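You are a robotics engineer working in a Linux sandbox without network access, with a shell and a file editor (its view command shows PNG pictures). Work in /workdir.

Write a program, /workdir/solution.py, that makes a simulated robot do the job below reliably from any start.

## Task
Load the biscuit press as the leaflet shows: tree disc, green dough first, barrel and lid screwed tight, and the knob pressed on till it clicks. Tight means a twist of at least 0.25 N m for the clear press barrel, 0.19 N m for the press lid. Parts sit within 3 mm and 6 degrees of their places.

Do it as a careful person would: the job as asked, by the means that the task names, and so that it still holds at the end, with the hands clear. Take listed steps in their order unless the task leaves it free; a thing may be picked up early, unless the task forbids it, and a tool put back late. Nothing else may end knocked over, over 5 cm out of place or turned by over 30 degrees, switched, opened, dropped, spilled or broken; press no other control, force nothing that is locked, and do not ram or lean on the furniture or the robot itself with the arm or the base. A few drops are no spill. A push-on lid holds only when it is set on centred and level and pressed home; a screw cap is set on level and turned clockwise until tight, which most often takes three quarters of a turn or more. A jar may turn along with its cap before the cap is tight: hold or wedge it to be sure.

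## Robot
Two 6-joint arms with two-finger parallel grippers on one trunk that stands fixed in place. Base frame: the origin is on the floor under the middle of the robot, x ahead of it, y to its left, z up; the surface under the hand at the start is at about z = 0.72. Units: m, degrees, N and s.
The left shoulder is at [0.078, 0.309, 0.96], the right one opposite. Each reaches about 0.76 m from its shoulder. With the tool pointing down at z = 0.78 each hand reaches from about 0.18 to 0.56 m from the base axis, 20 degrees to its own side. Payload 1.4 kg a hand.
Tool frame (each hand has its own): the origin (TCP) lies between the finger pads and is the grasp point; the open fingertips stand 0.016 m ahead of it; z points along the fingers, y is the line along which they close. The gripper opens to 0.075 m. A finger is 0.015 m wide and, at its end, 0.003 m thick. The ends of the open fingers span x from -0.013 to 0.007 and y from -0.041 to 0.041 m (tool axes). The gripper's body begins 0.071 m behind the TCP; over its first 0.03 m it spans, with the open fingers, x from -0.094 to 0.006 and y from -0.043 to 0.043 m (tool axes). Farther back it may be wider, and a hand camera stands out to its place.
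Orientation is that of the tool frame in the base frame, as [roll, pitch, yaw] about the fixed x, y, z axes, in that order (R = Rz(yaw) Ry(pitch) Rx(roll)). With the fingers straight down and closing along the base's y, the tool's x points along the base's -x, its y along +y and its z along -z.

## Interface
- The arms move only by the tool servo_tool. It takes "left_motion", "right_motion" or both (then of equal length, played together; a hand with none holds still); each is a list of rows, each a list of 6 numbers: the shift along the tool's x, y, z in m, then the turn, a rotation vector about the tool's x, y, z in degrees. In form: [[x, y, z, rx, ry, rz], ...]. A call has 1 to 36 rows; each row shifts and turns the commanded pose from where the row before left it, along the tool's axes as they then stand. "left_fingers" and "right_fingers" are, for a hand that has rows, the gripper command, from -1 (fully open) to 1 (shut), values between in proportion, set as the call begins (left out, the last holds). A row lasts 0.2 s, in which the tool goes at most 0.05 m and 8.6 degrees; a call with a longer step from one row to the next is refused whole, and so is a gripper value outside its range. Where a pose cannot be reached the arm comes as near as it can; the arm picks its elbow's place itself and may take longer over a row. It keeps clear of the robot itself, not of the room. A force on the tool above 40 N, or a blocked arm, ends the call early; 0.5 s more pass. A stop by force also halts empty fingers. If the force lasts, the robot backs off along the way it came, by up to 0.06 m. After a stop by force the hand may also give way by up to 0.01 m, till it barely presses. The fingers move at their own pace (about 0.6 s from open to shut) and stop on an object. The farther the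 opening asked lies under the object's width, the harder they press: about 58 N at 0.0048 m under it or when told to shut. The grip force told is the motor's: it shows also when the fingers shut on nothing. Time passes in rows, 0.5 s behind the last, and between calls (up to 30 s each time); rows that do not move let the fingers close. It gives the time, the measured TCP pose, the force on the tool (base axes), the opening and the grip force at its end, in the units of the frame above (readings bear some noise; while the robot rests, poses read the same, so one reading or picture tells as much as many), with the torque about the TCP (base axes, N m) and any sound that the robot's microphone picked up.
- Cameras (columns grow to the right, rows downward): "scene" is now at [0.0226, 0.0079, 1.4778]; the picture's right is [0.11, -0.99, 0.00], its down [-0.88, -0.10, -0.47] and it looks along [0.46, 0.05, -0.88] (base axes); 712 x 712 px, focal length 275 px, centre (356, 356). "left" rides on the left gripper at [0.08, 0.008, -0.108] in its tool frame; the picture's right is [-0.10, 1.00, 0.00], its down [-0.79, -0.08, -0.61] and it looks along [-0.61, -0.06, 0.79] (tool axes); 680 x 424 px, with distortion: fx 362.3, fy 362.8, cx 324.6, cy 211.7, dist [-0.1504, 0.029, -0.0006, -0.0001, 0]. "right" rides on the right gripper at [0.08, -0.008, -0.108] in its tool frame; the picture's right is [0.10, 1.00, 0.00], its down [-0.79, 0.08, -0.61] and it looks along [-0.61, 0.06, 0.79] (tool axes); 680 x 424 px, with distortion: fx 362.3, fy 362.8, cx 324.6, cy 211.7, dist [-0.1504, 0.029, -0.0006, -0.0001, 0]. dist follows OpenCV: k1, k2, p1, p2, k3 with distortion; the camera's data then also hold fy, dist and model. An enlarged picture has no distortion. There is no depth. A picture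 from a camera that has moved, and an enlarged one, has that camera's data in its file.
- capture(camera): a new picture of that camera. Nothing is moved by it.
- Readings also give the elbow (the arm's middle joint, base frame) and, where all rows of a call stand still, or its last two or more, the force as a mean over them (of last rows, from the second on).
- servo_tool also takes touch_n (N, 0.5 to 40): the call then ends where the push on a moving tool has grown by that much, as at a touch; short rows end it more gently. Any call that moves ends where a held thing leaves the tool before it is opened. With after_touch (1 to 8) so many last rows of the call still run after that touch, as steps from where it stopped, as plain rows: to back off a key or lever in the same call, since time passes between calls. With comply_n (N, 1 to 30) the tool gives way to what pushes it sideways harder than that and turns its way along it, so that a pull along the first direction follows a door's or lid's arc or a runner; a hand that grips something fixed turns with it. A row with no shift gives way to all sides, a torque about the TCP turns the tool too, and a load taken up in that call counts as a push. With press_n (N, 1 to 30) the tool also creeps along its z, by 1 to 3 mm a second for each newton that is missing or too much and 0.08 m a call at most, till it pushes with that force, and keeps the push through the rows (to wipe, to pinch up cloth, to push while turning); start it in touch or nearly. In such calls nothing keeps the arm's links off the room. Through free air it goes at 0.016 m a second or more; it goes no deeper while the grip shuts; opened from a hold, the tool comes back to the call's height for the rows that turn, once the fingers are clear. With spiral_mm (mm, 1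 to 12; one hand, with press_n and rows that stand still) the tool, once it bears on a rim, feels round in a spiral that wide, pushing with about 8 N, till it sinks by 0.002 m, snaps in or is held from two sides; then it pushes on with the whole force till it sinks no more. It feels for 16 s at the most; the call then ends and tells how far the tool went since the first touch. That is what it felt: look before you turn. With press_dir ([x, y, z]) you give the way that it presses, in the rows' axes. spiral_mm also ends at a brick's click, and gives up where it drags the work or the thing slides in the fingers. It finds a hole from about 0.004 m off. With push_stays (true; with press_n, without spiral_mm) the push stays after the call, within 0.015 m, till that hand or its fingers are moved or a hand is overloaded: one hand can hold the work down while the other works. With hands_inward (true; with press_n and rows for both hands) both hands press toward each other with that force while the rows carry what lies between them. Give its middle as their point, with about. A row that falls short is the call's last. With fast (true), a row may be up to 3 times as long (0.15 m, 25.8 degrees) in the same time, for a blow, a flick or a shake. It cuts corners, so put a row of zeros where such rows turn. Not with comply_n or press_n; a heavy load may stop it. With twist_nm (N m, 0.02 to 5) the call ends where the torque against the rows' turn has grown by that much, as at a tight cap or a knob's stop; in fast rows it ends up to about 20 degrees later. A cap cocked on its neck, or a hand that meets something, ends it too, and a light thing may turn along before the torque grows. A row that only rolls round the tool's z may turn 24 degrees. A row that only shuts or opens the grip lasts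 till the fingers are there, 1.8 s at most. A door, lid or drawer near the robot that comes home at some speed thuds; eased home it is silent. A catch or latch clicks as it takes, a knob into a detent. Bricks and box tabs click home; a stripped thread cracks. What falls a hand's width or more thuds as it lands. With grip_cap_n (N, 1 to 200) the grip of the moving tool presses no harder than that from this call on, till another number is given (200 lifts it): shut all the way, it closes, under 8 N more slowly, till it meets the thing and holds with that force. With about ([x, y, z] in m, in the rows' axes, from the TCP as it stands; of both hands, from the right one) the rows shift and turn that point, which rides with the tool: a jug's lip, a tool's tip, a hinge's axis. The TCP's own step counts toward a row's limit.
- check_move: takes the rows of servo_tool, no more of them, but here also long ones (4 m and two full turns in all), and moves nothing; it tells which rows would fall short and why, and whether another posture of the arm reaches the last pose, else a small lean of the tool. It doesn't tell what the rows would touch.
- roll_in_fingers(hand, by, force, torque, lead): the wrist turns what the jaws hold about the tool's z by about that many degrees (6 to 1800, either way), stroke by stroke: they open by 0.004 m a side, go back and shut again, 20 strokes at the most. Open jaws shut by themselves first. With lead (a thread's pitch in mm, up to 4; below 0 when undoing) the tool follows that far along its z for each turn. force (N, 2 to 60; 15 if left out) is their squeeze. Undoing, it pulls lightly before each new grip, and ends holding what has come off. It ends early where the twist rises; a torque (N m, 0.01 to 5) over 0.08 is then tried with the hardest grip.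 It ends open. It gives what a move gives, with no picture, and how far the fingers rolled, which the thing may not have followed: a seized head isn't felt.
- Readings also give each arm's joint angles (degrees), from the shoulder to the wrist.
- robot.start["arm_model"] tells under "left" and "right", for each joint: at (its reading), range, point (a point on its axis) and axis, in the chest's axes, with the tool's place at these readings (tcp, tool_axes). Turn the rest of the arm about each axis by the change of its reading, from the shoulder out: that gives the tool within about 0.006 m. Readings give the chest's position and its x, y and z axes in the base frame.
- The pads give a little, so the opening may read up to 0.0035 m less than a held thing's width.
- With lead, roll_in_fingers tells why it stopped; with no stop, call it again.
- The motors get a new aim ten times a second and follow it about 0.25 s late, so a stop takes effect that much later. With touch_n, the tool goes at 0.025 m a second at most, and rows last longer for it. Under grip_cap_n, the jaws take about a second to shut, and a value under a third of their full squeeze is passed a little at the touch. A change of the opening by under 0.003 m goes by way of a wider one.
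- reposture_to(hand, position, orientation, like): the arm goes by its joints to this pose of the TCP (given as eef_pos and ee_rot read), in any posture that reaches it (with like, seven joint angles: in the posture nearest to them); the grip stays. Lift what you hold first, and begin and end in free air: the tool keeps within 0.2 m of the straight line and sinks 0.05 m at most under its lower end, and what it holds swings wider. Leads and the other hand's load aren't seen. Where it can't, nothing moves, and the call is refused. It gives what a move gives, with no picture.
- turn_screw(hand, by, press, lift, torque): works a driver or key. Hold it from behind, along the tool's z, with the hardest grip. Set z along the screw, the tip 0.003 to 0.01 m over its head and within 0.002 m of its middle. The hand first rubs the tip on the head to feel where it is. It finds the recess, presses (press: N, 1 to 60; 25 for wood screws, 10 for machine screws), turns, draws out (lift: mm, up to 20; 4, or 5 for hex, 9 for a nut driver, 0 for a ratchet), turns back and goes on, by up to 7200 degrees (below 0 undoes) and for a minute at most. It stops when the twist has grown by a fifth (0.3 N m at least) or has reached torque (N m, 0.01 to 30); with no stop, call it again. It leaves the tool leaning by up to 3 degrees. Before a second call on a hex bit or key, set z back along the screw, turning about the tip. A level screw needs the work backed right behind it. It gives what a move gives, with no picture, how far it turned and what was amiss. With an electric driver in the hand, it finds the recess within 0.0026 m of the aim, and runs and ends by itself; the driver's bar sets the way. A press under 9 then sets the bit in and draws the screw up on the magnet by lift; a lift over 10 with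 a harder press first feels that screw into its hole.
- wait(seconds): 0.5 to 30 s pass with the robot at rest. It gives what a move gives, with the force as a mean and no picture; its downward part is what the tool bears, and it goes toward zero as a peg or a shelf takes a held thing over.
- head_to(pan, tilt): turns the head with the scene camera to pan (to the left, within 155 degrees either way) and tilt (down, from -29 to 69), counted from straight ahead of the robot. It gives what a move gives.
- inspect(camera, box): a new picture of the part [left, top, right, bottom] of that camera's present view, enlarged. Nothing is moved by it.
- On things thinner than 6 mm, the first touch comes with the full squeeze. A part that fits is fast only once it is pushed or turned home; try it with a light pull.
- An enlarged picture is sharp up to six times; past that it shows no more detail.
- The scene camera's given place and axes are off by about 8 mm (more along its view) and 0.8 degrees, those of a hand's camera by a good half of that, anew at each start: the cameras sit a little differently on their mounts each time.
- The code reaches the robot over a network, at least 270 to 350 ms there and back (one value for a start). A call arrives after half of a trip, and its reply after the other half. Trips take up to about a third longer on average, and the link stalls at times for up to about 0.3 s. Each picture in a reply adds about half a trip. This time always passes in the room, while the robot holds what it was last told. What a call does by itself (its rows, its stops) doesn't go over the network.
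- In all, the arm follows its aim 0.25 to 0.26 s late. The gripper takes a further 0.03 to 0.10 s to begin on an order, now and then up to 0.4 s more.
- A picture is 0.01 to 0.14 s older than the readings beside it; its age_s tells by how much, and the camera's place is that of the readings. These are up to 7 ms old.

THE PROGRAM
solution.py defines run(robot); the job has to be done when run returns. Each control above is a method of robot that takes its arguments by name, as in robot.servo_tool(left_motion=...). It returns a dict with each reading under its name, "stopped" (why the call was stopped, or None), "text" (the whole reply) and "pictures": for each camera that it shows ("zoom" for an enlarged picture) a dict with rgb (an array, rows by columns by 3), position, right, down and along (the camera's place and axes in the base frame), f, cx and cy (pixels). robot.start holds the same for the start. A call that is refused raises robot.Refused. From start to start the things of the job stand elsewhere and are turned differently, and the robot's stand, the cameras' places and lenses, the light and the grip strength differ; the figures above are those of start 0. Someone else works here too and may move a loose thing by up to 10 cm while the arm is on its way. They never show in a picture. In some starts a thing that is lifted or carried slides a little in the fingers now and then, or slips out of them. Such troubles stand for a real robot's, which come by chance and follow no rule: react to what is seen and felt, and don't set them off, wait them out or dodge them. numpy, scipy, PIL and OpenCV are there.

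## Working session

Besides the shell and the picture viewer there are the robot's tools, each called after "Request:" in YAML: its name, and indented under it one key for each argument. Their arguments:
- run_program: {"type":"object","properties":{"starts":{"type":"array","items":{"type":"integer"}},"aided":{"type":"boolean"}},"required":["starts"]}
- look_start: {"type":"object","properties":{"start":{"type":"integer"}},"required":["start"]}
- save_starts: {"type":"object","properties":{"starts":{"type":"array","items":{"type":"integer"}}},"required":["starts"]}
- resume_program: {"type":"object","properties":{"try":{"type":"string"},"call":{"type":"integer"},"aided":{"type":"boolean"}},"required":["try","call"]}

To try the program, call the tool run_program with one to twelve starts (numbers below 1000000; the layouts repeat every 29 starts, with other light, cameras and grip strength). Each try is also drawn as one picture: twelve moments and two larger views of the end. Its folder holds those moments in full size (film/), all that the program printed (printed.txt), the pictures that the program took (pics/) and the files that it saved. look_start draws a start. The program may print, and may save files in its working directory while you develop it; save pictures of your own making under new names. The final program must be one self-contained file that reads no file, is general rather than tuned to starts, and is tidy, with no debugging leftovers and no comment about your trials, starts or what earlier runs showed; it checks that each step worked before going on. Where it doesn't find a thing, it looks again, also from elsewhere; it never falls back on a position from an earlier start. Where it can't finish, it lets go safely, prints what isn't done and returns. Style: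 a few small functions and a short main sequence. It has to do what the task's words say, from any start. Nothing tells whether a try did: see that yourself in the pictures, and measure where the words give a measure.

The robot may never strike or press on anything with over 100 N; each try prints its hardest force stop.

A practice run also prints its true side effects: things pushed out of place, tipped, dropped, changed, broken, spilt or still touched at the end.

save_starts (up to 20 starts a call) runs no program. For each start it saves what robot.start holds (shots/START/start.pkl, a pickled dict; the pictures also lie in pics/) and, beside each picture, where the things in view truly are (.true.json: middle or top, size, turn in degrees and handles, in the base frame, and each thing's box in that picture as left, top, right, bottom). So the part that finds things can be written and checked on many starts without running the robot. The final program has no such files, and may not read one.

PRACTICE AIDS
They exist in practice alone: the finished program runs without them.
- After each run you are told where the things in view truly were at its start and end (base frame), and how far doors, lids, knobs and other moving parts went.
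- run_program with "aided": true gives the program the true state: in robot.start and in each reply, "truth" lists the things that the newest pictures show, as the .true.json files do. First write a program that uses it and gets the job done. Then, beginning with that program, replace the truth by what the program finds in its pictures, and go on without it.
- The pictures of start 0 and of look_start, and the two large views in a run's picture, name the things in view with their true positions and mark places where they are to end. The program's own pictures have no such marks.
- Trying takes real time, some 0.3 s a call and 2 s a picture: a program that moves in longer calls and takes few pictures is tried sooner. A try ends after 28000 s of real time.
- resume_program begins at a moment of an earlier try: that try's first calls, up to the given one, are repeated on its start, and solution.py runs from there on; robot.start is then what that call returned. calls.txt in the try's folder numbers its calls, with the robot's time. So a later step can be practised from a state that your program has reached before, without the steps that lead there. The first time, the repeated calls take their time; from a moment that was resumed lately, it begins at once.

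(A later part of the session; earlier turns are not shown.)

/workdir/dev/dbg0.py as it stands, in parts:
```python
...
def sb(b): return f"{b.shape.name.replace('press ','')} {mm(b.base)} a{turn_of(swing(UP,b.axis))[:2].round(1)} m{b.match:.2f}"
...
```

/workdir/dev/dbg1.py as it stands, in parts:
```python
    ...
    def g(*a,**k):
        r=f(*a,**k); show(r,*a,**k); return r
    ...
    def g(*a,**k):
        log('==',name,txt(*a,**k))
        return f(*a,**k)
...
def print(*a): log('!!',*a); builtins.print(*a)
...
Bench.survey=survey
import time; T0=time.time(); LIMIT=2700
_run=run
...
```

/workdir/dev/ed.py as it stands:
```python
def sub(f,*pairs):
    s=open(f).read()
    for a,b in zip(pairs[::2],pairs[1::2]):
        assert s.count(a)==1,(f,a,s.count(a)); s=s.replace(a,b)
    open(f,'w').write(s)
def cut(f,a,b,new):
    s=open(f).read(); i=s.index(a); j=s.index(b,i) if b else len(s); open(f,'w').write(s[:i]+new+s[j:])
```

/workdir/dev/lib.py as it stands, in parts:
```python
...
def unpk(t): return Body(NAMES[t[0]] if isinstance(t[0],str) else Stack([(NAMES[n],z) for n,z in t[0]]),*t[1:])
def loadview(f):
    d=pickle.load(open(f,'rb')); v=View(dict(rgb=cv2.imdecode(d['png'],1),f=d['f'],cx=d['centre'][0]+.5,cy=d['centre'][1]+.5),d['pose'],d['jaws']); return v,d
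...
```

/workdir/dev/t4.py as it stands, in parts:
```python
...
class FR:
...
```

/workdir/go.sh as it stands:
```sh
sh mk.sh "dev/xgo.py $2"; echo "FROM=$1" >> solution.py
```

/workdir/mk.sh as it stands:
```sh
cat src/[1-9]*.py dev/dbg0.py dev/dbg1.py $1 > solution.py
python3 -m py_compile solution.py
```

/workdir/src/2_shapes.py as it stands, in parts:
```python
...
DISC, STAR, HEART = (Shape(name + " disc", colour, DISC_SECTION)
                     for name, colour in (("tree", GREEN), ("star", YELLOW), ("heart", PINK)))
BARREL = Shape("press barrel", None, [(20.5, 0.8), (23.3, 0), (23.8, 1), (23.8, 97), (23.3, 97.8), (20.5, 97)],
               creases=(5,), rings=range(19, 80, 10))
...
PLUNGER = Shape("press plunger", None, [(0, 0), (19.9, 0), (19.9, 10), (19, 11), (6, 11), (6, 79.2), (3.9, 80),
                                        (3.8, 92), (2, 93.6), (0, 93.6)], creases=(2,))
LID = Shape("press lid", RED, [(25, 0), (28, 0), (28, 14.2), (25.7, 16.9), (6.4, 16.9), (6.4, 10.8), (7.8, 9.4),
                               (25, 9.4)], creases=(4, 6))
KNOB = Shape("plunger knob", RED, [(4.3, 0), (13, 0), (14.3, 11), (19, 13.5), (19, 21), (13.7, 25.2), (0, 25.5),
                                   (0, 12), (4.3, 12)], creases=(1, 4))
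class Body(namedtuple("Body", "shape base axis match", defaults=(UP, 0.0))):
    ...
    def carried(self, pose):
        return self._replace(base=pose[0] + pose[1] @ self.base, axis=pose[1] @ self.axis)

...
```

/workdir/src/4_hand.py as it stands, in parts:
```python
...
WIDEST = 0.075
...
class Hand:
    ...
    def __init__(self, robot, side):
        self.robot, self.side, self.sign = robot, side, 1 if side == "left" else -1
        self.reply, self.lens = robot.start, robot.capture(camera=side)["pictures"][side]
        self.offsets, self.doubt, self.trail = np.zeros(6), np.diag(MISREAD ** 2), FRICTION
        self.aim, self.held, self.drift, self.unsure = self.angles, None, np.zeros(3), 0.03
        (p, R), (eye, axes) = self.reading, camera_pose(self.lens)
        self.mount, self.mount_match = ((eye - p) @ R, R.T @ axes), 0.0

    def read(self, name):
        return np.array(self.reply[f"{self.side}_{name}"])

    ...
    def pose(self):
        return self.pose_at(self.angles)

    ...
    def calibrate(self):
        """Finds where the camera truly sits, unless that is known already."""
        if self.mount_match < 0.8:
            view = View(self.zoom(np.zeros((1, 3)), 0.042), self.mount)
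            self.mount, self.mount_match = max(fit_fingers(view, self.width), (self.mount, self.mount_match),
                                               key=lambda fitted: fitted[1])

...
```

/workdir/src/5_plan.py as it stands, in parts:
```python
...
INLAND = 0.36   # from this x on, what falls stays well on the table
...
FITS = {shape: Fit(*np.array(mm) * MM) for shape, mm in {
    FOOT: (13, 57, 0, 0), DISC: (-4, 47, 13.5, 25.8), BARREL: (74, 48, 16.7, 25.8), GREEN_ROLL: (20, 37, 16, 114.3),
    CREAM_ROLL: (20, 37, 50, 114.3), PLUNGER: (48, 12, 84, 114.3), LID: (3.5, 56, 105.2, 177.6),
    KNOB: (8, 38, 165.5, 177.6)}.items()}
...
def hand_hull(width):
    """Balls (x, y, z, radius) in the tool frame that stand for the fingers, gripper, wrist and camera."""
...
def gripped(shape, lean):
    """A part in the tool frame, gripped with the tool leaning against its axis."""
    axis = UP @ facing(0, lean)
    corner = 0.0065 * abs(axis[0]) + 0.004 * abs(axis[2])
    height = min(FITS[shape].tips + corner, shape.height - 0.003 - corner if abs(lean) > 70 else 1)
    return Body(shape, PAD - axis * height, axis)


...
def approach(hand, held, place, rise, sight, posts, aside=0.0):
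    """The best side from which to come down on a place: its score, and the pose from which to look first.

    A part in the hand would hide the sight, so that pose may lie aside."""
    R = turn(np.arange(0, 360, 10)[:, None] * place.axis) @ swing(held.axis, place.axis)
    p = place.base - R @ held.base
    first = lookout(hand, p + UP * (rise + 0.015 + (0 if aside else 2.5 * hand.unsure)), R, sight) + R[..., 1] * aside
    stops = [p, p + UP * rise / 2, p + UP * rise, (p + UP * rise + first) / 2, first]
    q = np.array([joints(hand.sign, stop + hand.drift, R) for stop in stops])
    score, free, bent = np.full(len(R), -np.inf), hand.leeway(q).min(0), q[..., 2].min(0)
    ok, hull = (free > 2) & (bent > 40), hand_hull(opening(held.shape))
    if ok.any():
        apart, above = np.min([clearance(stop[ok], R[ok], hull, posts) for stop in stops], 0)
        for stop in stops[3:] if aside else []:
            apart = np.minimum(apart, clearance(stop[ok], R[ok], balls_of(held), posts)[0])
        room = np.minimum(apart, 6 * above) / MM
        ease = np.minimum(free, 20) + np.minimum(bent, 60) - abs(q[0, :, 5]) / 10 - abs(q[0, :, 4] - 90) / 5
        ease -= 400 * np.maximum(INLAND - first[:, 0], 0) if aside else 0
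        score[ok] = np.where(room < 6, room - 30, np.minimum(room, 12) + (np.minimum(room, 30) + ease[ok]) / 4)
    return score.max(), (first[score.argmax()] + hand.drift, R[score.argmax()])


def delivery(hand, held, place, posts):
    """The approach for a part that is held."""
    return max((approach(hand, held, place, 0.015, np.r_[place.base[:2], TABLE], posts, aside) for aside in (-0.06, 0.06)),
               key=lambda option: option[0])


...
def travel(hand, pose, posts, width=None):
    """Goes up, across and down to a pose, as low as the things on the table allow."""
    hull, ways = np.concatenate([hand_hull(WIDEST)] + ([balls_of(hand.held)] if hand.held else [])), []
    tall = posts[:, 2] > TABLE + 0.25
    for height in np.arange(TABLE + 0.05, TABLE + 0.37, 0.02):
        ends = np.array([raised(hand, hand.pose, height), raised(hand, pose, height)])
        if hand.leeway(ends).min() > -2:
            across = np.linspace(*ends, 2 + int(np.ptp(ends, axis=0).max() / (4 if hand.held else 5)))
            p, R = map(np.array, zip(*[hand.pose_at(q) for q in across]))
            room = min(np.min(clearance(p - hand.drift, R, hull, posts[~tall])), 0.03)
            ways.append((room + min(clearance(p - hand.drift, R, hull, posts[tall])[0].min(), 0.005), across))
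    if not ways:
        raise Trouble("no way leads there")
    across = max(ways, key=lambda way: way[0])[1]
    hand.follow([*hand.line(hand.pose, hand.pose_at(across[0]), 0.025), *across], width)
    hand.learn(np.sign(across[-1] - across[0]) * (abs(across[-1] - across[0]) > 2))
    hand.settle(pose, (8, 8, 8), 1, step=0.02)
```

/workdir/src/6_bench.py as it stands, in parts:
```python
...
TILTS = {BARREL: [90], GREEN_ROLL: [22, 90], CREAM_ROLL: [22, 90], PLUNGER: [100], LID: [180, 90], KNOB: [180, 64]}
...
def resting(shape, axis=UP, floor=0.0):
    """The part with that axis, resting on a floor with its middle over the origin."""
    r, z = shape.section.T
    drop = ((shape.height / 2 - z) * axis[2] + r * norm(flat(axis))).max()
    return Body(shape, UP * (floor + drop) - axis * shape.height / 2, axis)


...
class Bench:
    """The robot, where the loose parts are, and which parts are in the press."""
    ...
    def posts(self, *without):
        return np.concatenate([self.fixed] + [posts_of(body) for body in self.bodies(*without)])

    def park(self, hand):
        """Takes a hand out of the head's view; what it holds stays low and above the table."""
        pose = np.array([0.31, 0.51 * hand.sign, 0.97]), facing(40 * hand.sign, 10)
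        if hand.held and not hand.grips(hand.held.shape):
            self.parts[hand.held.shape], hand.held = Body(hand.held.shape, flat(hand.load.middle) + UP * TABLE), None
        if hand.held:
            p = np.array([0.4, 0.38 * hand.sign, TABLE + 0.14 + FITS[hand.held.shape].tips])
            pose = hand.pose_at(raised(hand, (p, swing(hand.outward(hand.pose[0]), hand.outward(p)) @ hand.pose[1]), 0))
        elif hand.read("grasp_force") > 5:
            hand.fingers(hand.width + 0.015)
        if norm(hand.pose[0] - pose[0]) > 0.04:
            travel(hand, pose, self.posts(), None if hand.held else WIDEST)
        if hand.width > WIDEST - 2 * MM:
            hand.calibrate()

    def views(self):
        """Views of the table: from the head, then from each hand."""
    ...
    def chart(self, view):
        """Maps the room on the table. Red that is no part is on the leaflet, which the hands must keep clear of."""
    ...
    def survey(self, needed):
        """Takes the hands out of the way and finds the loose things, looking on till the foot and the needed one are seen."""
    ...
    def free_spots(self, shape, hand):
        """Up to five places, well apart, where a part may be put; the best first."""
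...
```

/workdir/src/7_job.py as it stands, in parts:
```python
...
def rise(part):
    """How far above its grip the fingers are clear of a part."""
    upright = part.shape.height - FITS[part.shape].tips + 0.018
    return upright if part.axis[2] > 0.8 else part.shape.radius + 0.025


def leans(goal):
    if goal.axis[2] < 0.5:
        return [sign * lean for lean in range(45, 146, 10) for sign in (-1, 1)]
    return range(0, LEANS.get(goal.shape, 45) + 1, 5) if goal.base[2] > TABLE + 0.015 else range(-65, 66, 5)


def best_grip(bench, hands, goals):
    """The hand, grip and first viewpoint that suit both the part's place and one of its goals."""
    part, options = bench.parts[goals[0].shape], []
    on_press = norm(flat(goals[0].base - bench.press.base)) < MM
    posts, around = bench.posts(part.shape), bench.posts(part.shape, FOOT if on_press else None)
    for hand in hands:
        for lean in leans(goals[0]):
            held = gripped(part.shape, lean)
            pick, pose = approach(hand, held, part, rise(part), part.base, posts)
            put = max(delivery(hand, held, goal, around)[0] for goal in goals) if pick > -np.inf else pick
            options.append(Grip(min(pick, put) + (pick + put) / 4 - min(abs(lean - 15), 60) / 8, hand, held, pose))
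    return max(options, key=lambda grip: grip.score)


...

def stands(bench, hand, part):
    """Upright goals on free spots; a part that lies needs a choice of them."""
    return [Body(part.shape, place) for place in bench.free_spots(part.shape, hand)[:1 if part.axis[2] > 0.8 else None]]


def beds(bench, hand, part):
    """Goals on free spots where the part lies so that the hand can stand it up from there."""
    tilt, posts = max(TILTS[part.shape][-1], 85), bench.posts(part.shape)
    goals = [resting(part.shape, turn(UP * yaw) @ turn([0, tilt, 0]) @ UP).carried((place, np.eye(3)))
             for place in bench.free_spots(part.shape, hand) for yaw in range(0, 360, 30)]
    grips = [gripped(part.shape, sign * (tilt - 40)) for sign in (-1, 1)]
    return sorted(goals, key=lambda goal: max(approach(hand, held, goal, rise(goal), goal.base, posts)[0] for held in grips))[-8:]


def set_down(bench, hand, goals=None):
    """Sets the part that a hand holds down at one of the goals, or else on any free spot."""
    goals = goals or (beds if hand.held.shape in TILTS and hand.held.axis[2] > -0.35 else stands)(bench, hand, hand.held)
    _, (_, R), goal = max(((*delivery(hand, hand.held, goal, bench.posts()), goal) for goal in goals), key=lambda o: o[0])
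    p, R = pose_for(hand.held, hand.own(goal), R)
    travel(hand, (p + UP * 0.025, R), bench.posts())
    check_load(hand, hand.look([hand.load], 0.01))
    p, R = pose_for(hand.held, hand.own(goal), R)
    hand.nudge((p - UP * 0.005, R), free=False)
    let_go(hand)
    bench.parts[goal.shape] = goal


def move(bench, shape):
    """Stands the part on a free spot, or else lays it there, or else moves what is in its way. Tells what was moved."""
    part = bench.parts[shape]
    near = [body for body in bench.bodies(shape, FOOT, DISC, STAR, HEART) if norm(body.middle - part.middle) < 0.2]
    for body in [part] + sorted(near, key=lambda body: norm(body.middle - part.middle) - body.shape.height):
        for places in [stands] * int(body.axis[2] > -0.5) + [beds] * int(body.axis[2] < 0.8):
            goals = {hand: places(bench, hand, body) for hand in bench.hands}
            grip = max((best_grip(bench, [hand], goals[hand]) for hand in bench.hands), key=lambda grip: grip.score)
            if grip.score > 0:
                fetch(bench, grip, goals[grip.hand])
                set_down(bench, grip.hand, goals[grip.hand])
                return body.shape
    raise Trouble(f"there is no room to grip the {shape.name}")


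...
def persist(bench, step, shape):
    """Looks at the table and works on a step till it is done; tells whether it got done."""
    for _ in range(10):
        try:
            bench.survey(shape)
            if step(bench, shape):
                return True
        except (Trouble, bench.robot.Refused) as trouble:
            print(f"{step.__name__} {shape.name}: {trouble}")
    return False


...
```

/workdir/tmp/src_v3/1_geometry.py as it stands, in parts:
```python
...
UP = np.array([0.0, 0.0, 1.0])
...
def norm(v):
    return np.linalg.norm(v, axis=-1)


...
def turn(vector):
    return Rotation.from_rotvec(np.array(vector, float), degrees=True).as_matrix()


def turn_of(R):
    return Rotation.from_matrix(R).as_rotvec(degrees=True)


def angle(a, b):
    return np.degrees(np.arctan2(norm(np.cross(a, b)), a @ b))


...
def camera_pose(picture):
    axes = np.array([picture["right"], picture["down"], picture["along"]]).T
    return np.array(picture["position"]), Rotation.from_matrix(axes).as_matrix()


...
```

```bash
cd /workdir; python3 - <<'E'
exec(open('dev/ed.py').read())
sub('src/4_hand.py','''        (p, R), (eye, axes) = self.reading, camera_pose(self.lens)
''','''        (p, R), (eye, axes) = self.reading, camera_pose(self.lens)
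        self.tried = []   # the orientations in which it has come to the work in this step
''')
sub('src/5_plan.py','''        ease -= 400 * np.maximum(INLAND - first[:, 0], 0) if aside else 0
''','''        ease -= 400 * np.maximum(INLAND - first[:, 0], 0) if aside else 0
        ease -= sum(16 * (norm(turn_of(R @ failed.T)) < 30) for failed in hand.failed)
''',
'''    hull, ways = np.concatenate([hand_hull(WIDEST)]''','''    hand.bound = pose[1]
    hull, ways = np.concatenate([hand_hull(WIDEST)]''')
sub('src/4_hand.py','''        self.tried = []   # the orientations in which it has come to the work in this step
''','''        self.bound, self.failed = R, []   # the orientation it last set out for, and those that led to trouble
''')
sub('src/7_job.py','''    for _ in range(10):
        try:
            bench.survey(shape)
            if step(bench, shape):
                return True
        except (Trouble, bench.robot.Refused) as trouble:
            print(f"{step.__name__} {shape.name}: {trouble}")
    return False
''','''    for attempt in range(12):
        for hand in bench.hands:
            hand.failed = hand.failed + [hand.bound] if attempt else []
        try:
            bench.survey(shape)
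            if bench.holder and attempt % 4 == 3:
                set_down(bench, bench.holder)
            elif step(bench, shape):
                return True
        except (Trouble, bench.robot.Refused) as trouble:
            print(f"{step.__name__} {shape.name}: {trouble}")
    return False
''')
E
cat dev/xgo.py; sh go.sh 7
```

```text
def _run(robot):
    bench = Bench(robot); T=SPY.truth; SPY.head_to(pan=0,tilt=60); SPY.capture(camera='scene')
    steps = [(set_out, FOOT), (load, DISC), (load, BARREL), (tighten, BARREL), (load, GREEN_ROLL), (load, CREAM_ROLL),
             (load, PLUNGER), (load, LID), (tighten, LID), (load, KNOB)][FROM:]
    for s in FITS:
        if s is not FOOT and not any(x is s and f.__name__=='load' for f,x in steps): bench.loaded[s]=FITS[s].seat
    while steps and persist(bench, *steps[0]):
        del steps[0]
    withdraw(bench)
    print("not done: " + ", ".join(f"{step.__name__} {shape.name}" for step, shape in steps) if steps else "done")
```

```bash
cd /workdir; python3 - <<'E'
exec(open('dev/ed.py').read())
sub('src/5_plan.py','    hand.bound = pose[1]\n','    hand.bound = [pose[1]]\n')
sub('src/4_hand.py','self.bound, self.failed = R, []','self.bound, self.failed = [], []')
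sub('src/7_job.py','hand.failed + [hand.bound]','hand.failed + hand.bound')
sub('src/6_bench.py','''            hand.calibrate()
''','''            hand.calibrate()
        hand.bound = []
''')
sub('dev/dbg1.py','LIMIT=2700','LIMIT=2400')
E
sh go.sh 7; echo "LIMIT=700" >> solution.py
```

```text
(no output)
```

Request:
resume_program:
  try: "039_start1"
  call: 704
  aided: true

```text
start 1: the program ran to its end; ended at 1285 s after 48 calls; force stops 0; side effects: none; picture: runs/040_start1/film.png
truly, at the start (base frame, m): biscuit press foot middle [0.413, 0.009, 0.733], turned -49.0 degrees; tree disc middle [0.365, 0.343, 0.741], turned -101.0 degrees; green dough roll middle [0.68, 0.175, 0.737], turned -79.0 degrees; press plunger middle [0.506, 0.097, 0.767], turned 123.0 degrees; clear press barrel middle [0.536, -0.056, 0.769], turned -134.0 degrees; press lid middle [0.47, 0.177, 0.728], turned 81.0 degrees; plunger knob middle [0.274, -0.21, 0.733], turned 170.0 degrees; star disc middle [0.349, 0.265, 0.741], turned -101.0 degrees; disc holder middle [0.365, 0.343, 0.73], turned -11.0 degrees; heart disc middle [0.381, 0.422, 0.741], turned -101.0 degrees; dough board middle [0.56, 0.31, 0.724], turned 0.0 degrees
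truly, at the end (base frame, m): biscuit press foot middle [0.334, 0.002, 0.733], turned -110.0 degrees; green dough roll middle [0.333, 0.003, 0.754], turned -14.0 degrees; cream dough roll middle [0.336, 0.002, 0.788], turned 21.0 degrees; press plunger middle [0.334, 0.003, 0.852], turned -12.0 degrees; clear press barrel middle [0.334, 0.002, 0.786], turned 71.0 degrees; press lid middle [0.407, 0.246, 0.728], turned 165.0 degrees; plunger knob middle [0.382, -0.07, 0.733], turned -5.0 degrees; heart disc middle [0.381, 0.422, 0.741], turned -101.0 degrees; disc holder middle [0.365, 0.343, 0.73], turned -11.0 degrees; star disc middle [0.349, 0.265, 0.741], turned -101.0 degrees; dough board middle [0.56, 0.31, 0.724], turned 0.0 degrees; icing pen pack middle [0.45, -0.84, 0.75], turned -95.0 degrees; sprinkle tin middle [0.36, -0.88, 0.753], turned -90.0 degrees
load press lid: the press lid lies another way
load press lid: there is no room to grip the press lid
load press lid: there is no room to grip the press lid
load press lid: there is no room to grip the press lid
load press lid: there is no room to grip the press lid
load press lid: there is no room to grip the press lid
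load press lid: there is no room to grip the press lid
load press lid: there is no room to grip the press lid
load press lid: there is no room to grip the press lid
load press lid: there is no room to grip the press lid
load press lid: there is no room to grip the press lid
load press lid: there is no room to grip the press lid
not done: load press lid, tighten press lid, load plunger knob
```

```bash
cd /workdir; head -40 runs/040_start1/log.txt | cut -c1-160; cat dev/t8.py | head -40
```

```text
   survey@10 foot139 lid123 knob143 star150 heart141
   GRIP l 15 s57
== fetch press lid
#11 every row is in reach
#12 t1212.8 l [379.4 259.6 861.6] F[3 0 0] T[-0.03, 0.04, -0.05] w74.8 g0 {'left_fingers': -1.0} 
   see@13 lid [401.8 248.8 719.9] a[1.1 1.8] m0.67 d [-4. -2.6 -0.1]
   LIKE lid [401.8 248.8 719.9] a[1.1 1.8] m0.67 1.1 -> lid [402.1 248.5 734.2] a[-108.2 -141.3] m0.79 1.24
   see@13 lid [402. 248.5 734.3] a[-109.3 -140.3] m0.81 d [-0.1 0. 0.1]
   drift [0. 0. 0.] -> [-3.8 -2.9 14.3] offs [0. 0. 0. 0. 0. 0.]
!! load press lid: the press lid lies another way
#15 t1217.8 l [307. 506.7 965.9] F[-1 -2 -2] T[0.01, -0.05, 0.0] w74.8 g0 {'left_fingers': -1.0} 
   survey@18 foot140 lid132 knob144 star150 heart141
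   GRIP l 0 s-inf
   GRIP l 135 s-46
   GRIP r 125 s-166
!! load press lid: there is no room to grip the press lid
   survey@21 foot141 lid132 knob144 star150 heart142
   GRIP l 0 s-inf
   GRIP l 135 s-46
   GRIP r 125 s-169
!! load press lid: there is no room to grip the press lid
   survey@24 foot140 lid133 knob144 star150 heart142
   GRIP l 0 s-inf
   GRIP l 135 s-46
   GRIP r 125 s-169
!! load press lid: there is no room to grip the press lid
   survey@27 foot142 lid133 knob144 star150 heart141
   GRIP l 0 s-inf
   GRIP l 135 s-46
   GRIP r 125 s-168
!! load press lid: there is no room to grip the press lid
   survey@30 foot141 lid134 knob144 star150 heart141
   GRIP l 0 s-inf
   GRIP l 135 s-46
   GRIP r 125 s-167
!! load press lid: there is no room to grip the press lid
   survey@33 foot142 lid134 knob144 star150 heart142
   GRIP l 0 s-inf
   GRIP l 135 s-46
   GRIP r 125 s-168
exec(open('/workdir/dev/t4.py').read().split("if __name__")[0])
def fetch(bench,grip,goals):
    goal=goals[0]
    global o; o+=f" | {goal.shape.name.replace('press ','').replace('plunger k','k')[:3]} {grip.hand.side[0]}{angle(grip.held.axis,-UP):.0f} s{grip.score:.0f}"+(f' ->{(goal.base[:2]*100).round().astype(int)}' if goal.base[2]<.73 else '')
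    grip.hand.held=grip.held; del bench.parts[goal.shape]; grip.hand.unsure=0
travel=check_load=Hand.nudge=Hand.look=Bench.park=lambda *a,**k:None
def tighten(*a): return True
def let_go(h): h.held=None
def put_in(b,h): b.loaded[h.held.shape]=FITS[h.held.shape].seat; h.held=None; return True
_s=Bench.survey
def survey(b,n):
    b.needed=n
    if b.room is None:
        f=f'/workdir/tmp/sv_{os.path.basename(d)}.pkl'; b.views=lambda:[v]
        if os.path.exists(f): b.parts={NAMES[t[0]]:unpk(t) for t in pickle.load(open(f,'rb'))}; b.chart(v)
        else: _s(b,n); pickle.dump([([k for k in NAMES if NAMES[k] is s][0],*x[1:]) for s,x in b.parts.items()],open(f,'wb'))
Bench.survey=survey; FR.Refused=KeyboardInterrupt
seen=set()
for d in PANOS[int(sys.argv[1])::int(sys.argv[2])]:
    k=int(d.split('start')[1])%29; v,tr=pano(d)
    if 'pano' in str(os.listdir(d)): v.rgb[:,712:]*=np.median(v.rgb[:,708:712].mean(1)/v.rgb[:,712:716].mean(1),0)
    o=''; t0=time.time(); run(FR(k)); print(k,o,round(time.time()-t0,1))
```

```bash
cd /workdir; cat dev/t4.py | head -30; cat > dev/t24.py <<'E'
exec(open('/workdir/dev/t4.py').read().split("if __name__")[0])
v,d=loadview('runs/040_start1/v018.pkl')
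b=Bench(FR(1)); b.parts={unpk(r['found']).shape:unpk(r['found']) for r in d['rec']}
for s in (DISC,BARREL,GREEN_ROLL,CREAM_ROLL,PLUNGER): b.loaded[s]=FITS[s].seat
b.needed=LID; b.chart(v)
for h in b.hands: h.unsure=0
for x in b.parts.values(): print(sb(x))
for shape in (LID,KNOB):
  old=b.parts[shape]
  for sp in b.free_spots(shape,b.hands[0]):
    b.parts[shape]=resting(shape,-UP).carried((sp,np.eye(3))); o=''
    for h in b.hands:
        goals=beds(b,h,b.parts[shape]); g=best_grip(b,[h],goals)
        pick=approach(h,g.held,b.parts[shape],rise(b.parts[shape]),sp,b.posts(shape))[0]
        put=max(delivery(h,g.held,x,b.posts(shape))[0] for x in goals)
        o+=f' {h.side} {angle(g.held.axis,-UP):.0f} {g.held.axis.round(1)} s{g.score:.0f} pick{pick:.0f} put{put:.0f}'
    print(shape.name,sp,o)
  b.parts[shape]=old
E
python3 dev/t24.py
```

```text
exec(open('/workdir/dev/lib.py').read())
import json
class FR:
    def __init__(s,k): s.start=pickle.load(open(f'shots/{k}/start.pkl','rb'))
    def capture(s,camera): return s.start
def truth(k):
    T={}
    for f in glob.glob(f'shots/{k}/pics/*.true.json'):
        d=json.load(open(f))
        for t in (d if isinstance(d,list) else d['things']): T[t['name']]=t
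    if os.path.exists(f'runs/008_start{k}/truth.pkl'):
        for t in pickle.load(open(f'runs/008_start{k}/truth.pkl','rb')): T[t['name']]=t
    return list(T.values())
if __name__=='__main__':
  for k in range(19):
    r=FR(k); hands=[Hand(r,s) for s in ('left','right')]; T=truth(k); B={s:true_body(T,s) for s in NAMES.values()}; B={s:b for s,b in B.items() if b}
    o=''; t0=time.time()
    for s in FITS:
        if s not in B: o+=' --'; continue
        part=B.pop(s); posts=np.concatenate([posts_of(b) for b in B.values()]+[np.zeros((0,4))])
        res=[(approach(h,gripped(s,l),part,s.height-FITS[s].tips+.018,part.base,posts),h,l) for h in hands for l in range(0,61,5)]
        (sc,pose),h,l=max(res,key=lambda x:x[0][0]-abs(x[2]-15)/8); p,R=pose_for(gripped(s,l),part,pose[1])
        ap,ab=clearance(p[None],R[None],hand_hull(opening(s)),posts)
        o+=f" | {s.name.replace('press ','').replace('plunger k','k')[:3]} {h.side[0]}{l} c{ap[0]*1e3:.0f} f{leeway(joints(h.sign,p,R)):.0f}"
    print(k,o,[t['centre'][:2] for t in T if 'board' in t['name']],round(time.time()-t0,1))
foot [332.2   8.1 720. ] a[0. 0.] m1.40
lid [404.2 250.1 737.9] a[-145.3 -104.1] m1.32
plunger knob [374.5 -63.7 720. ] a[0. 0.] m1.44
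star disc [347.6 270.1 740. ] a[0. 0.] m1.50
heart disc [379.3 426.4 740. ] a[0. 0.] m1.41
press lid [0.42 0.14 0.72]  left 135 [0.7 0.  0.7] s-45 pick37 put-38 right 125 [0.8 0.  0.6] s-161 pick-129 put32
press lid [0.45 0.33 0.72]  left 135 [0.7 0.  0.7] s-45 pick37 put-38 right 95 [1.  0.  0.1] s-741 pick-595 put39
press lid [0.32 0.15 0.72]  left 135 [0.7 0.  0.7] s-46 pick32 put-38 right 125 [0.8 0.  0.6] s-161 pick-129 put32
press lid [0.4  0.24 0.72]  left 135 [0.7 0.  0.7] s-46 pick34 put-38 right 125 [0.8 0.  0.6] s-161 pick-129 put32
press lid [0.37 0.05 0.72]  left 135 [0.7 0.  0.7] s-47 pick31 put-38 right 125 [0.8 0.  0.6] s-161 pick-129 put32
plunger knob [0.41 0.12 0.72]  left 135 [-0.7  0.   0.7] s-62 pick-49 put24 right 115 [0.9 0.  0.4] s-363 pick-291 put31
plunger knob [0.45 0.35 0.72]  left 135 [-0.7  0.   0.7] s-62 pick-49 put24 right 45 [ 0.7  0.  -0.7] s-inf pick-inf put39
plunger knob [0.33 0.18 0.72]  left 135 [-0.7  0.   0.7] s-62 pick-49 put24 right 115 [0.9 0.  0.4] s-363 pick-291 put31
plunger knob [0.46 0.21 0.72]  left 135 [-0.7  0.   0.7] s-62 pick-49 put24 right 115 [0.9 0.  0.4] s-363 pick-291 put31
plunger knob [0.33 0.06 0.72]  left 135 [-0.7  0.   0.7] s-62 pick-49 put24 right 115 [0.9 0.  0.4] s-363 pick-291 put31
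```

```bash
cd /workdir; python3 - <<'E'
exec(open('dev/ed.py').read())
cut('src/7_job.py','def stands(','def set_down(','''def stands(bench, hand, part):
    """Goals on free spots where the part stands on its nearer end. One that is upright needs no choice of them."""
    model, settled = resting(part.shape, UP if part.axis[2] > -0.5 else -UP), part.axis[2] > 0.8 and not hand.held
    return [model._replace(base=model.base + place) for place in bench.free_spots(part.shape, hand)[:1 if settled else None]]


def beds(bench, hand, part):
    """Goals on free spots where the part lies so that the hand can stand it up from there."""
    tilt, posts = max(TILTS[part.shape][-1], 85), bench.posts(part.shape)
    models = [resting(part.shape, turn(UP * yaw) @ turn([0, tilt, 0]) @ UP) for yaw in range(0, 360, 20)]
    goals = [model._replace(base=model.base + place) for place in bench.free_spots(part.shape, hand) for model in models]
    grips = [gripped(part.shape, sign * (tilt - 40)) for sign in (-1, 1)]
    scores = [max(approach(hand, held, goal, rise(goal), goal.base, posts)[0] for held in grips) for goal in goals]
    return [goal for goal, score in zip(goals, scores) if score >= min(max(scores), 20)]


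''')
sub('src/7_job.py','''    goals = goals or (beds if hand.held.shape in TILTS and hand.held.axis[2] > -0.35 else stands)(bench, hand, hand.held)
''','''    crosswise = hand.held.shape in TILTS and -0.35 < hand.held.axis[2] < 0.85
    goals = goals or (beds if crosswise else stands)(bench, hand, hand.load)
''',
'''        for places in [stands] * int(body.axis[2] > -0.5) + [beds] * int(body.axis[2] < 0.8):
''','''        for places in [stands] if body.axis[2] > 0.8 else [stands, beds] if body.axis[2] > -0.5 else [beds, stands]:
''',
'if pick > -np.inf else pick','if pick > 0 else pick',
'for lean in range(45, 146, 10)','for lean in range(45, 176, 10)')
E
python3 dev/t24.py
```

```text
foot [332.2   8.1 720. ] a[0. 0.] m1.40
lid [404.2 250.1 737.9] a[-145.3 -104.1] m1.32
plunger knob [374.5 -63.7 720. ] a[0. 0.] m1.44
star disc [347.6 270.1 740. ] a[0. 0.] m1.50
heart disc [379.3 426.4 740. ] a[0. 0.] m1.41
press lid [0.42 0.14 0.72]  left 135 [0.7 0.  0.7] s46 pick37 put35 right 135 [0.7 0.  0.7] s45 pick35 put37
press lid [0.45 0.33 0.72]  left 135 [0.7 0.  0.7] s46 pick37 put35 right 95 [1.  0.  0.1] s-899 pick-595 put39
press lid [0.32 0.15 0.72]  left 135 [0.7 0.  0.7] s44 pick32 put35 right 165 [-0.3  0.   1. ] s-44 pick-25 put-287
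press lid [0.4  0.24 0.72]  left 135 [0.7 0.  0.7] s45 pick34 put35 right 135 [0.7 0.  0.7] s-46 pick-26 put37
press lid [0.37 0.05 0.72]  left 135 [0.7 0.  0.7] s40 pick31 put35 right 175 [0.1 0.  1. ] s-55 pick-31 put-366
plunger knob [0.41 0.12 0.72]  left 135 [0.7 0.  0.7] s-80 pick38 put-66 right 135 [-0.7  0.   0.7] s-80 pick-49 put35
plunger knob [0.45 0.35 0.72]  left 135 [-0.7  0.   0.7] s-80 pick-49 put31 right 45 [ 0.7  0.  -0.7] s-inf pick-inf put39
plunger knob [0.33 0.18 0.72]  left 135 [-0.7  0.   0.7] s-80 pick-49 put31 right 155 [0.4 0.  0.9] s-57 pick-33 put-318
plunger knob [0.46 0.21 0.72]  left 135 [-0.7  0.   0.7] s-80 pick-49 put31 right 135 [0.7 0.  0.7] s-84 pick21 put-66
plunger knob [0.33 0.06 0.72]  left 175 [0.1 0.  1. ] s-54 pick-31 put-inf right 175 [0.1 0.  1. ] s-54 pick-31 put-inf
```

```bash
cd /workdir; sed -i 's/max(TILTS\[part.shape\]\[-1\], 85)/max(TILTS[part.shape][-1], 90)/' src/7_job.py; python3 dev/t24.py | tail -5; sh go.sh 7; echo "LIMIT=900" >> solution.py
```

```text
plunger knob [0.41 0.12 0.72]  left 135 [0.7 0.  0.7] s31 pick38 put23 right 135 [0.7 0.  0.7] s43 pick33 put35
plunger knob [0.45 0.35 0.72]  left 135 [0.7 0.  0.7] s31 pick35 put23 right 45 [ 0.7  0.  -0.7] s-inf pick-inf put39
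plunger knob [0.33 0.18 0.72]  left 135 [0.7 0.  0.7] s30 pick32 put23 right 135 [0.7 0.  0.7] s39 pick29 put35
plunger knob [0.46 0.21 0.72]  left 135 [0.7 0.  0.7] s30 pick33 put23 right 135 [0.7 0.  0.7] s27 pick21 put35
plunger knob [0.33 0.06 0.72]  left 135 [0.7 0.  0.7] s29 pick30 put23 right 175 [0.1 0.  1. ] s-54 pick-31 put-400
```

Request:
resume_program:
  try: "039_start1"
  call: 704
  aided: true

```text
start 1: the program ran to its end; ended at 1880 s after 372 calls; force stops 0; side effects: none; picture: runs/041_start1/film.png
truly, at the start (base frame, m): biscuit press foot middle [0.413, 0.009, 0.733], turned -49.0 degrees; tree disc middle [0.365, 0.343, 0.741], turned -101.0 degrees; green dough roll middle [0.68, 0.175, 0.737], turned -79.0 degrees; press plunger middle [0.506, 0.097, 0.767], turned 123.0 degrees; clear press barrel middle [0.536, -0.056, 0.769], turned -134.0 degrees; press lid middle [0.47, 0.177, 0.728], turned 81.0 degrees; plunger knob middle [0.274, -0.21, 0.733], turned 170.0 degrees; star disc middle [0.349, 0.265, 0.741], turned -101.0 degrees; disc holder middle [0.365, 0.343, 0.73], turned -11.0 degrees; heart disc middle [0.381, 0.422, 0.741], turned -101.0 degrees; dough board middle [0.56, 0.31, 0.724], turned 0.0 degrees
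truly, at the end (base frame, m): biscuit press foot middle [0.333, 0.003, 0.733], turned -114.0 degrees; press plunger middle [0.332, 0.003, 0.852], turned -16.0 degrees; clear press barrel middle [0.333, 0.003, 0.786], turned 67.0 degrees; press lid middle [0.332, 0.004, 0.833], turned 178.0 degrees; plunger knob middle [0.393, -0.406, 0.737], turned -29.0 degrees; heart disc middle [0.381, 0.422, 0.741], turned -101.0 degrees; disc holder middle [0.365, 0.343, 0.73], turned -11.0 degrees; star disc middle [0.349, 0.265, 0.741], turned -101.0 degrees; icing pen pack middle [0.45, -0.84, 0.75], turned -95.0 degrees; dough board middle [0.56, 0.31, 0.724], turned 0.0 degrees; sprinkle tin middle [0.36, -0.88, 0.753], turned -90.0 degrees
load press lid: the press lid lies another way
load plunger knob: the plunger knob lies another way
load plunger knob: out of time
load plunger knob: out of time
load plunger knob: out of time
load plunger knob: out of time
load plunger knob: out of time
load plunger knob: out of time
load plunger knob: out of time
load plunger knob: out of time
load plunger knob: out of time
load plunger knob: out of time
not done: load plunger knob
```

```bash
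cd /workdir; python3 dev/sm.py 041; grep -n "LIKE\|== fetch\|== set_down\|survey\|^real" runs/041_start1/log.txt | cut -c1-150; grep -o "^#[0-9]* \||knob[^|]*" runs/041_start1/log.txt | tr -d '\n' | grep -o "#[0-9]* |knob[^#]*" | tail -22
```

```text
041_start1 | lid 
   !!@12 the lid lies another way | lid l135down | lid l135down | lid l135down | lid l95down | lid l135down | lid l95down | lid l135down | lid l135down | lid l135down | lid l45 x8 z104.9 | T z105.1 z104.8 [30 28] z104.8 [32 36] z104.9 | kno 
   !!@342 the knob lies another way | kno r135down 
   !!@370 out of time 
   !!@372 load knob real 935 cpu 153
1:   survey@10 foot140 lid120 knob143 star150 heart140
3:== fetch press lid
7:   LIKE lid [400.8 248.9 718.8] a[1. 1.7] m0.66 1.09 -> lid [401.1 248.6 733.2] a[-108.2 -141.2] m0.81 1.24
12:   survey@18 foot140 lid132 knob144 star150 heart142
16:== fetch press lid
27:== set_down 
35:   survey@42 foot140 knob144 star150 heart141 lid133
39:== fetch press lid
50:== set_down 
59:   survey@66 foot137 knob144 star150 heart142 lid136
63:== fetch press lid
75:== set_down 
83:   survey@91 foot139 knob144 star150 heart143 lid133
89:== fetch press lid
101:== set_down 
110:   survey@115 foot141 knob144 star150 heart141 lid135
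114:== fetch press lid
125:== set_down 
134:   survey@139 foot141 knob143 star150 heart143 lid134
140:== fetch press lid
151:== set_down 
160:   survey@163 foot139 knob144 star150 heart141 lid135
164:== fetch press lid
177:== set_down 
185:   survey@189 foot139 knob144 star150 heart141 lid134
189:== fetch press lid
200:== set_down 
209:   survey@213 foot138 knob144 star150 heart141 lid133
213:== fetch press lid
225:== set_down 
233:   survey@238 foot139 knob144 star150 heart143 lid134
235:== fetch press lid
306:   survey@293 foot158 knob144 star150 heart140
349:   survey@340 foot156 knob144 star150 heart141
351:== fetch plunger knob
354:   LIKE plunger knob [368.6 -69.3 722.1] a[3.5 6.1] m0.42 0.6 -> plunger knob [370.9 -64.3 745.] a[-28.6 -172.] m0.89 1.33
359:   survey@348 foot156 knob128 star150 heart141
363:== fetch plunger knob
375:== set_down 
394:real 935 cpu 153
#361 |knob [383, -70, 733] y-5.0 t180
#363 |knob [377, -406, 817] y-30.0 t95
#365 |knob [378, -410, 739] y-30.0 t94
#368 |knob [382, -411, 740] y-28.0 t92
#370 |knob [393, -406, 737] y-29.0 t63
```

```bash
cd /workdir; sed -n 39,135p runs/041_start1/log.txt | grep -v "see@\|drift\|survey\|GRIP" | sed 's/|[a-km-z][^|]*//g; s/ T\[[^]]*\]//' | cut -c1-150
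```

```text
== fetch press lid
#44 t1277.0 l [420.7 385.9 804.6] F[0 1 0] w75.0 g0 {'left_fingers': -1.0} 
#47 t1283.2 l [433.3 370.2 792.8] F[-2 1 3] w75.0 g0 
#50 t1286.9 l [426.9 369.9 732.4] F[0 -1 1] w75.0 g0 
#51 t1288.2 l [432. 371.1 733.6] F[-1 -1 1] w75.0 g0 
#52 t1290.0 l [433.4 371.5 734.] F[-1 0 1] w54.4 g59 {'left_fingers': 1.0} |lid [440, 370, 729] y122.0 t180
== set_down 
#54 t1296.8 l [451.4 314.2 871.4] F[-2 2 1] w54.4 g59 |lid [448, 324, 859] y23.0 t93
#56 t1299.3 l [449.1 313.9 772.4] F[-2 2 1] w54.4 g59 |lid [445, 324, 760] y18.0 t92
#57 inspect |lid [446, 324, 760] y18.0 t92
#59 t1302.1 l [455. 312.9 759.5] F[0 0 6] w54.4 g59 |lid [451, 323, 748] y14.0 t91
#60 t1303.4 l [454.4 314. 760.5] F[1 0 0] w54.4 g59 
#61 t1304.7 l [458.3 313.4 763.9] F[-1 0 1] w75.0 g0 {'left_fingers': -1.0} |lid [443, 357, 729] y79.0 t180
#63 t1311.8 l [312.1 512.4 968.7] F[1 -1 0] w75.0 g0 {'left_fingers': -1.0} 
== fetch press lid
#68 t1325.4 l [438.8 331.8 809.7] F[-1 -1 1] w75.0 g0 {'left_fingers': -1.0} 
#69 t1326.7 l [436.4 331.6 801.] F[-1 -1 2] w75.0 g0 
#72 t1335.3 l [432.3 354.5 788.9] F[2 0 -1] w75.0 g0 
#75 t1339.0 l [430.8 355.9 732.1] F[0 -1 1] w75.0 g0 
#76 t1340.3 l [431.7 357.5 733.] F[-1 0 -1] w75.0 g0 
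#77 t1342.1 l [431.7 357.4 732.9] F[0 0 1] w54.9 g59 {'left_fingers': 1.0} |lid [442, 360, 729] y79.0 t180
== set_down 
#79 t1349.1 l [447.4 315.8 851.6] F[-2 1 -1] w54.9 g59 |lid [443, 326, 837] y-9.0 t92
#81 t1351.3 l [447.8 314.9 780.1] F[0 0 1] w54.9 g59 |lid [444, 326, 766] y-9.0 t91
#84 t1354.1 l [450.8 316.2 761.4] F[-2 0 6] w54.9 g59 |lid [447, 326, 748] y-9.0 t90
#85 t1355.2 l [451.2 316.4 762.1] F[-2 0 0] w54.9 g59 
#86 t1356.5 l [451.2 316.8 762.1] F[1 0 0] w74.8 g0 {'left_fingers': -1.0} |lid [450, 326, 748] y-9.0 t90
#88 t1365.0 l [312.1 511.5 969.4] F[1 1 1] w74.8 g0 {'left_fingers': -1.0} 
== fetch press lid
#93 t1385.6 l [443.9 328.9 837.] F[-1 1 1] w74.8 g0 {'left_fingers': -1.0} 
#94 t1386.8 l [441.4 324.5 824.7] F[-1 0 0] w74.8 g0 
#97 t1398.8 l [445.4 324. 815.9] F[-1 0 2] w74.8 g0 
#98 t1400.1 l [441.7 319.8 806.4] F[0 0 1] w74.8 g0 
#101 t1403.5 l [443.1 320.1 755.9] F[0 0 2] w74.8 g0 
#102 t1405.2 l [442.7 320.2 755.5] F[0 1 2] w54.4 g59 {'left_fingers': 1.0} |lid [448, 326, 748] y-8.0 t90
== set_down 
#104 t1408.6 l [444.4 323.2 791.7] F[-1 0 0] w54.4 g59 |lid [449, 328, 783] y-25.0 t88
#105 t1409.8 l [446.9 321. 781.6] F[-1 1 0] w54.4 g59 |lid [451, 326, 773] y-26.0 t89
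#106 inspect |lid [452, 326, 772] y-26.0 t89
#108 t1412.7 l [448.4 321.3 756.7] F[-2 1 6] w54.4 g59 |lid [453, 326, 748] y-27.0 t88
#109 t1413.7 l [448.8 321.6 757.1] F[-2 0 0] w54.4 g59 
#110 t1414.9 l [448.9 321.8 757.2] F[0 0 -1] w75.0 g0 {'left_fingers': -1.0} |lid [472, 359, 728] y-64.0 t180
#112 t1419.3 l [313.4 506.9 963.8] F[0 0 0] w75.0 g0 {'left_fingers': -1.0} 
== fetch press lid
#117 t1432.7 l [449.1 358.7 810.1] F[1 0 1] w75.0 g0 {'left_fingers': -1.0} 
#118 t1433.9 l [447.1 354.4 804.7] F[0 1 2] w75.0 g0 
#121 t1439.3 l [462.6 358.9 789.3] F[-2 1 0] w75.0 g0 
#124 t1442.9 l [461.9 359.1 731.6] F[-1 0 2] w75.0 g0 
#125 t1444.7 l [463.5 358.8 732.4] F[-1 0 1] w54.9 g59 {'left_fingers': 1.0} |lid [473, 361, 729] y-64.0 t180
== set_down 
#127 t1451.4 l [448.9 315.4 851.1] F[-2 2 0] w54.9 g59 |lid [445, 325, 838] y173.0 t92
#129 t1453.6 l [450. 314.8 771.8] F[-2 1 0] w54.9 g59 |lid [445, 325, 759] y172.0 t91
#130 inspect |lid [446, 325, 759] y172.0 t91
#132 t1456.4 l [455.1 317.7 759.8] F[-2 0 5] w54.9 g59 |lid [451, 327, 748] y171.0 t89
#133 t1457.7 l [455. 318. 761.] F[0 0 -1] w54.9 g59 
#134 t1459.0 l [455. 318.1 760.9] F[0 0 0] w74.8 g0 {'left_fingers': -1.0} |lid [447, 328, 748] y171.0 t90
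#136 t1467.5 l [311.9 511.2 968.5] F[3 2 0] w74.8 g0 {'left_fingers': -1.0} 
```

```bash
cd /workdir; python3 - <<'E'
exec(open('dev/ed.py').read())
sub('src/7_job.py','''    grips = [gripped(part.shape, sign * (tilt - 40)) for sign in (-1, 1)]
    scores = [max(approach(hand, held, goal, rise(goal), goal.base, posts)[0] for held in grips) for goal in goals]
''','''    scores = [approach(hand, gripped(part.shape, tilt - 42), goal, rise(goal), goal.base, posts)[0] for goal in goals]
''')
sub('dev/dbg1.py','LIMIT=2400','LIMIT=3000')
E
sh mk.sh; cp -r src tmp/src_v4
```

```text
(no output)
```

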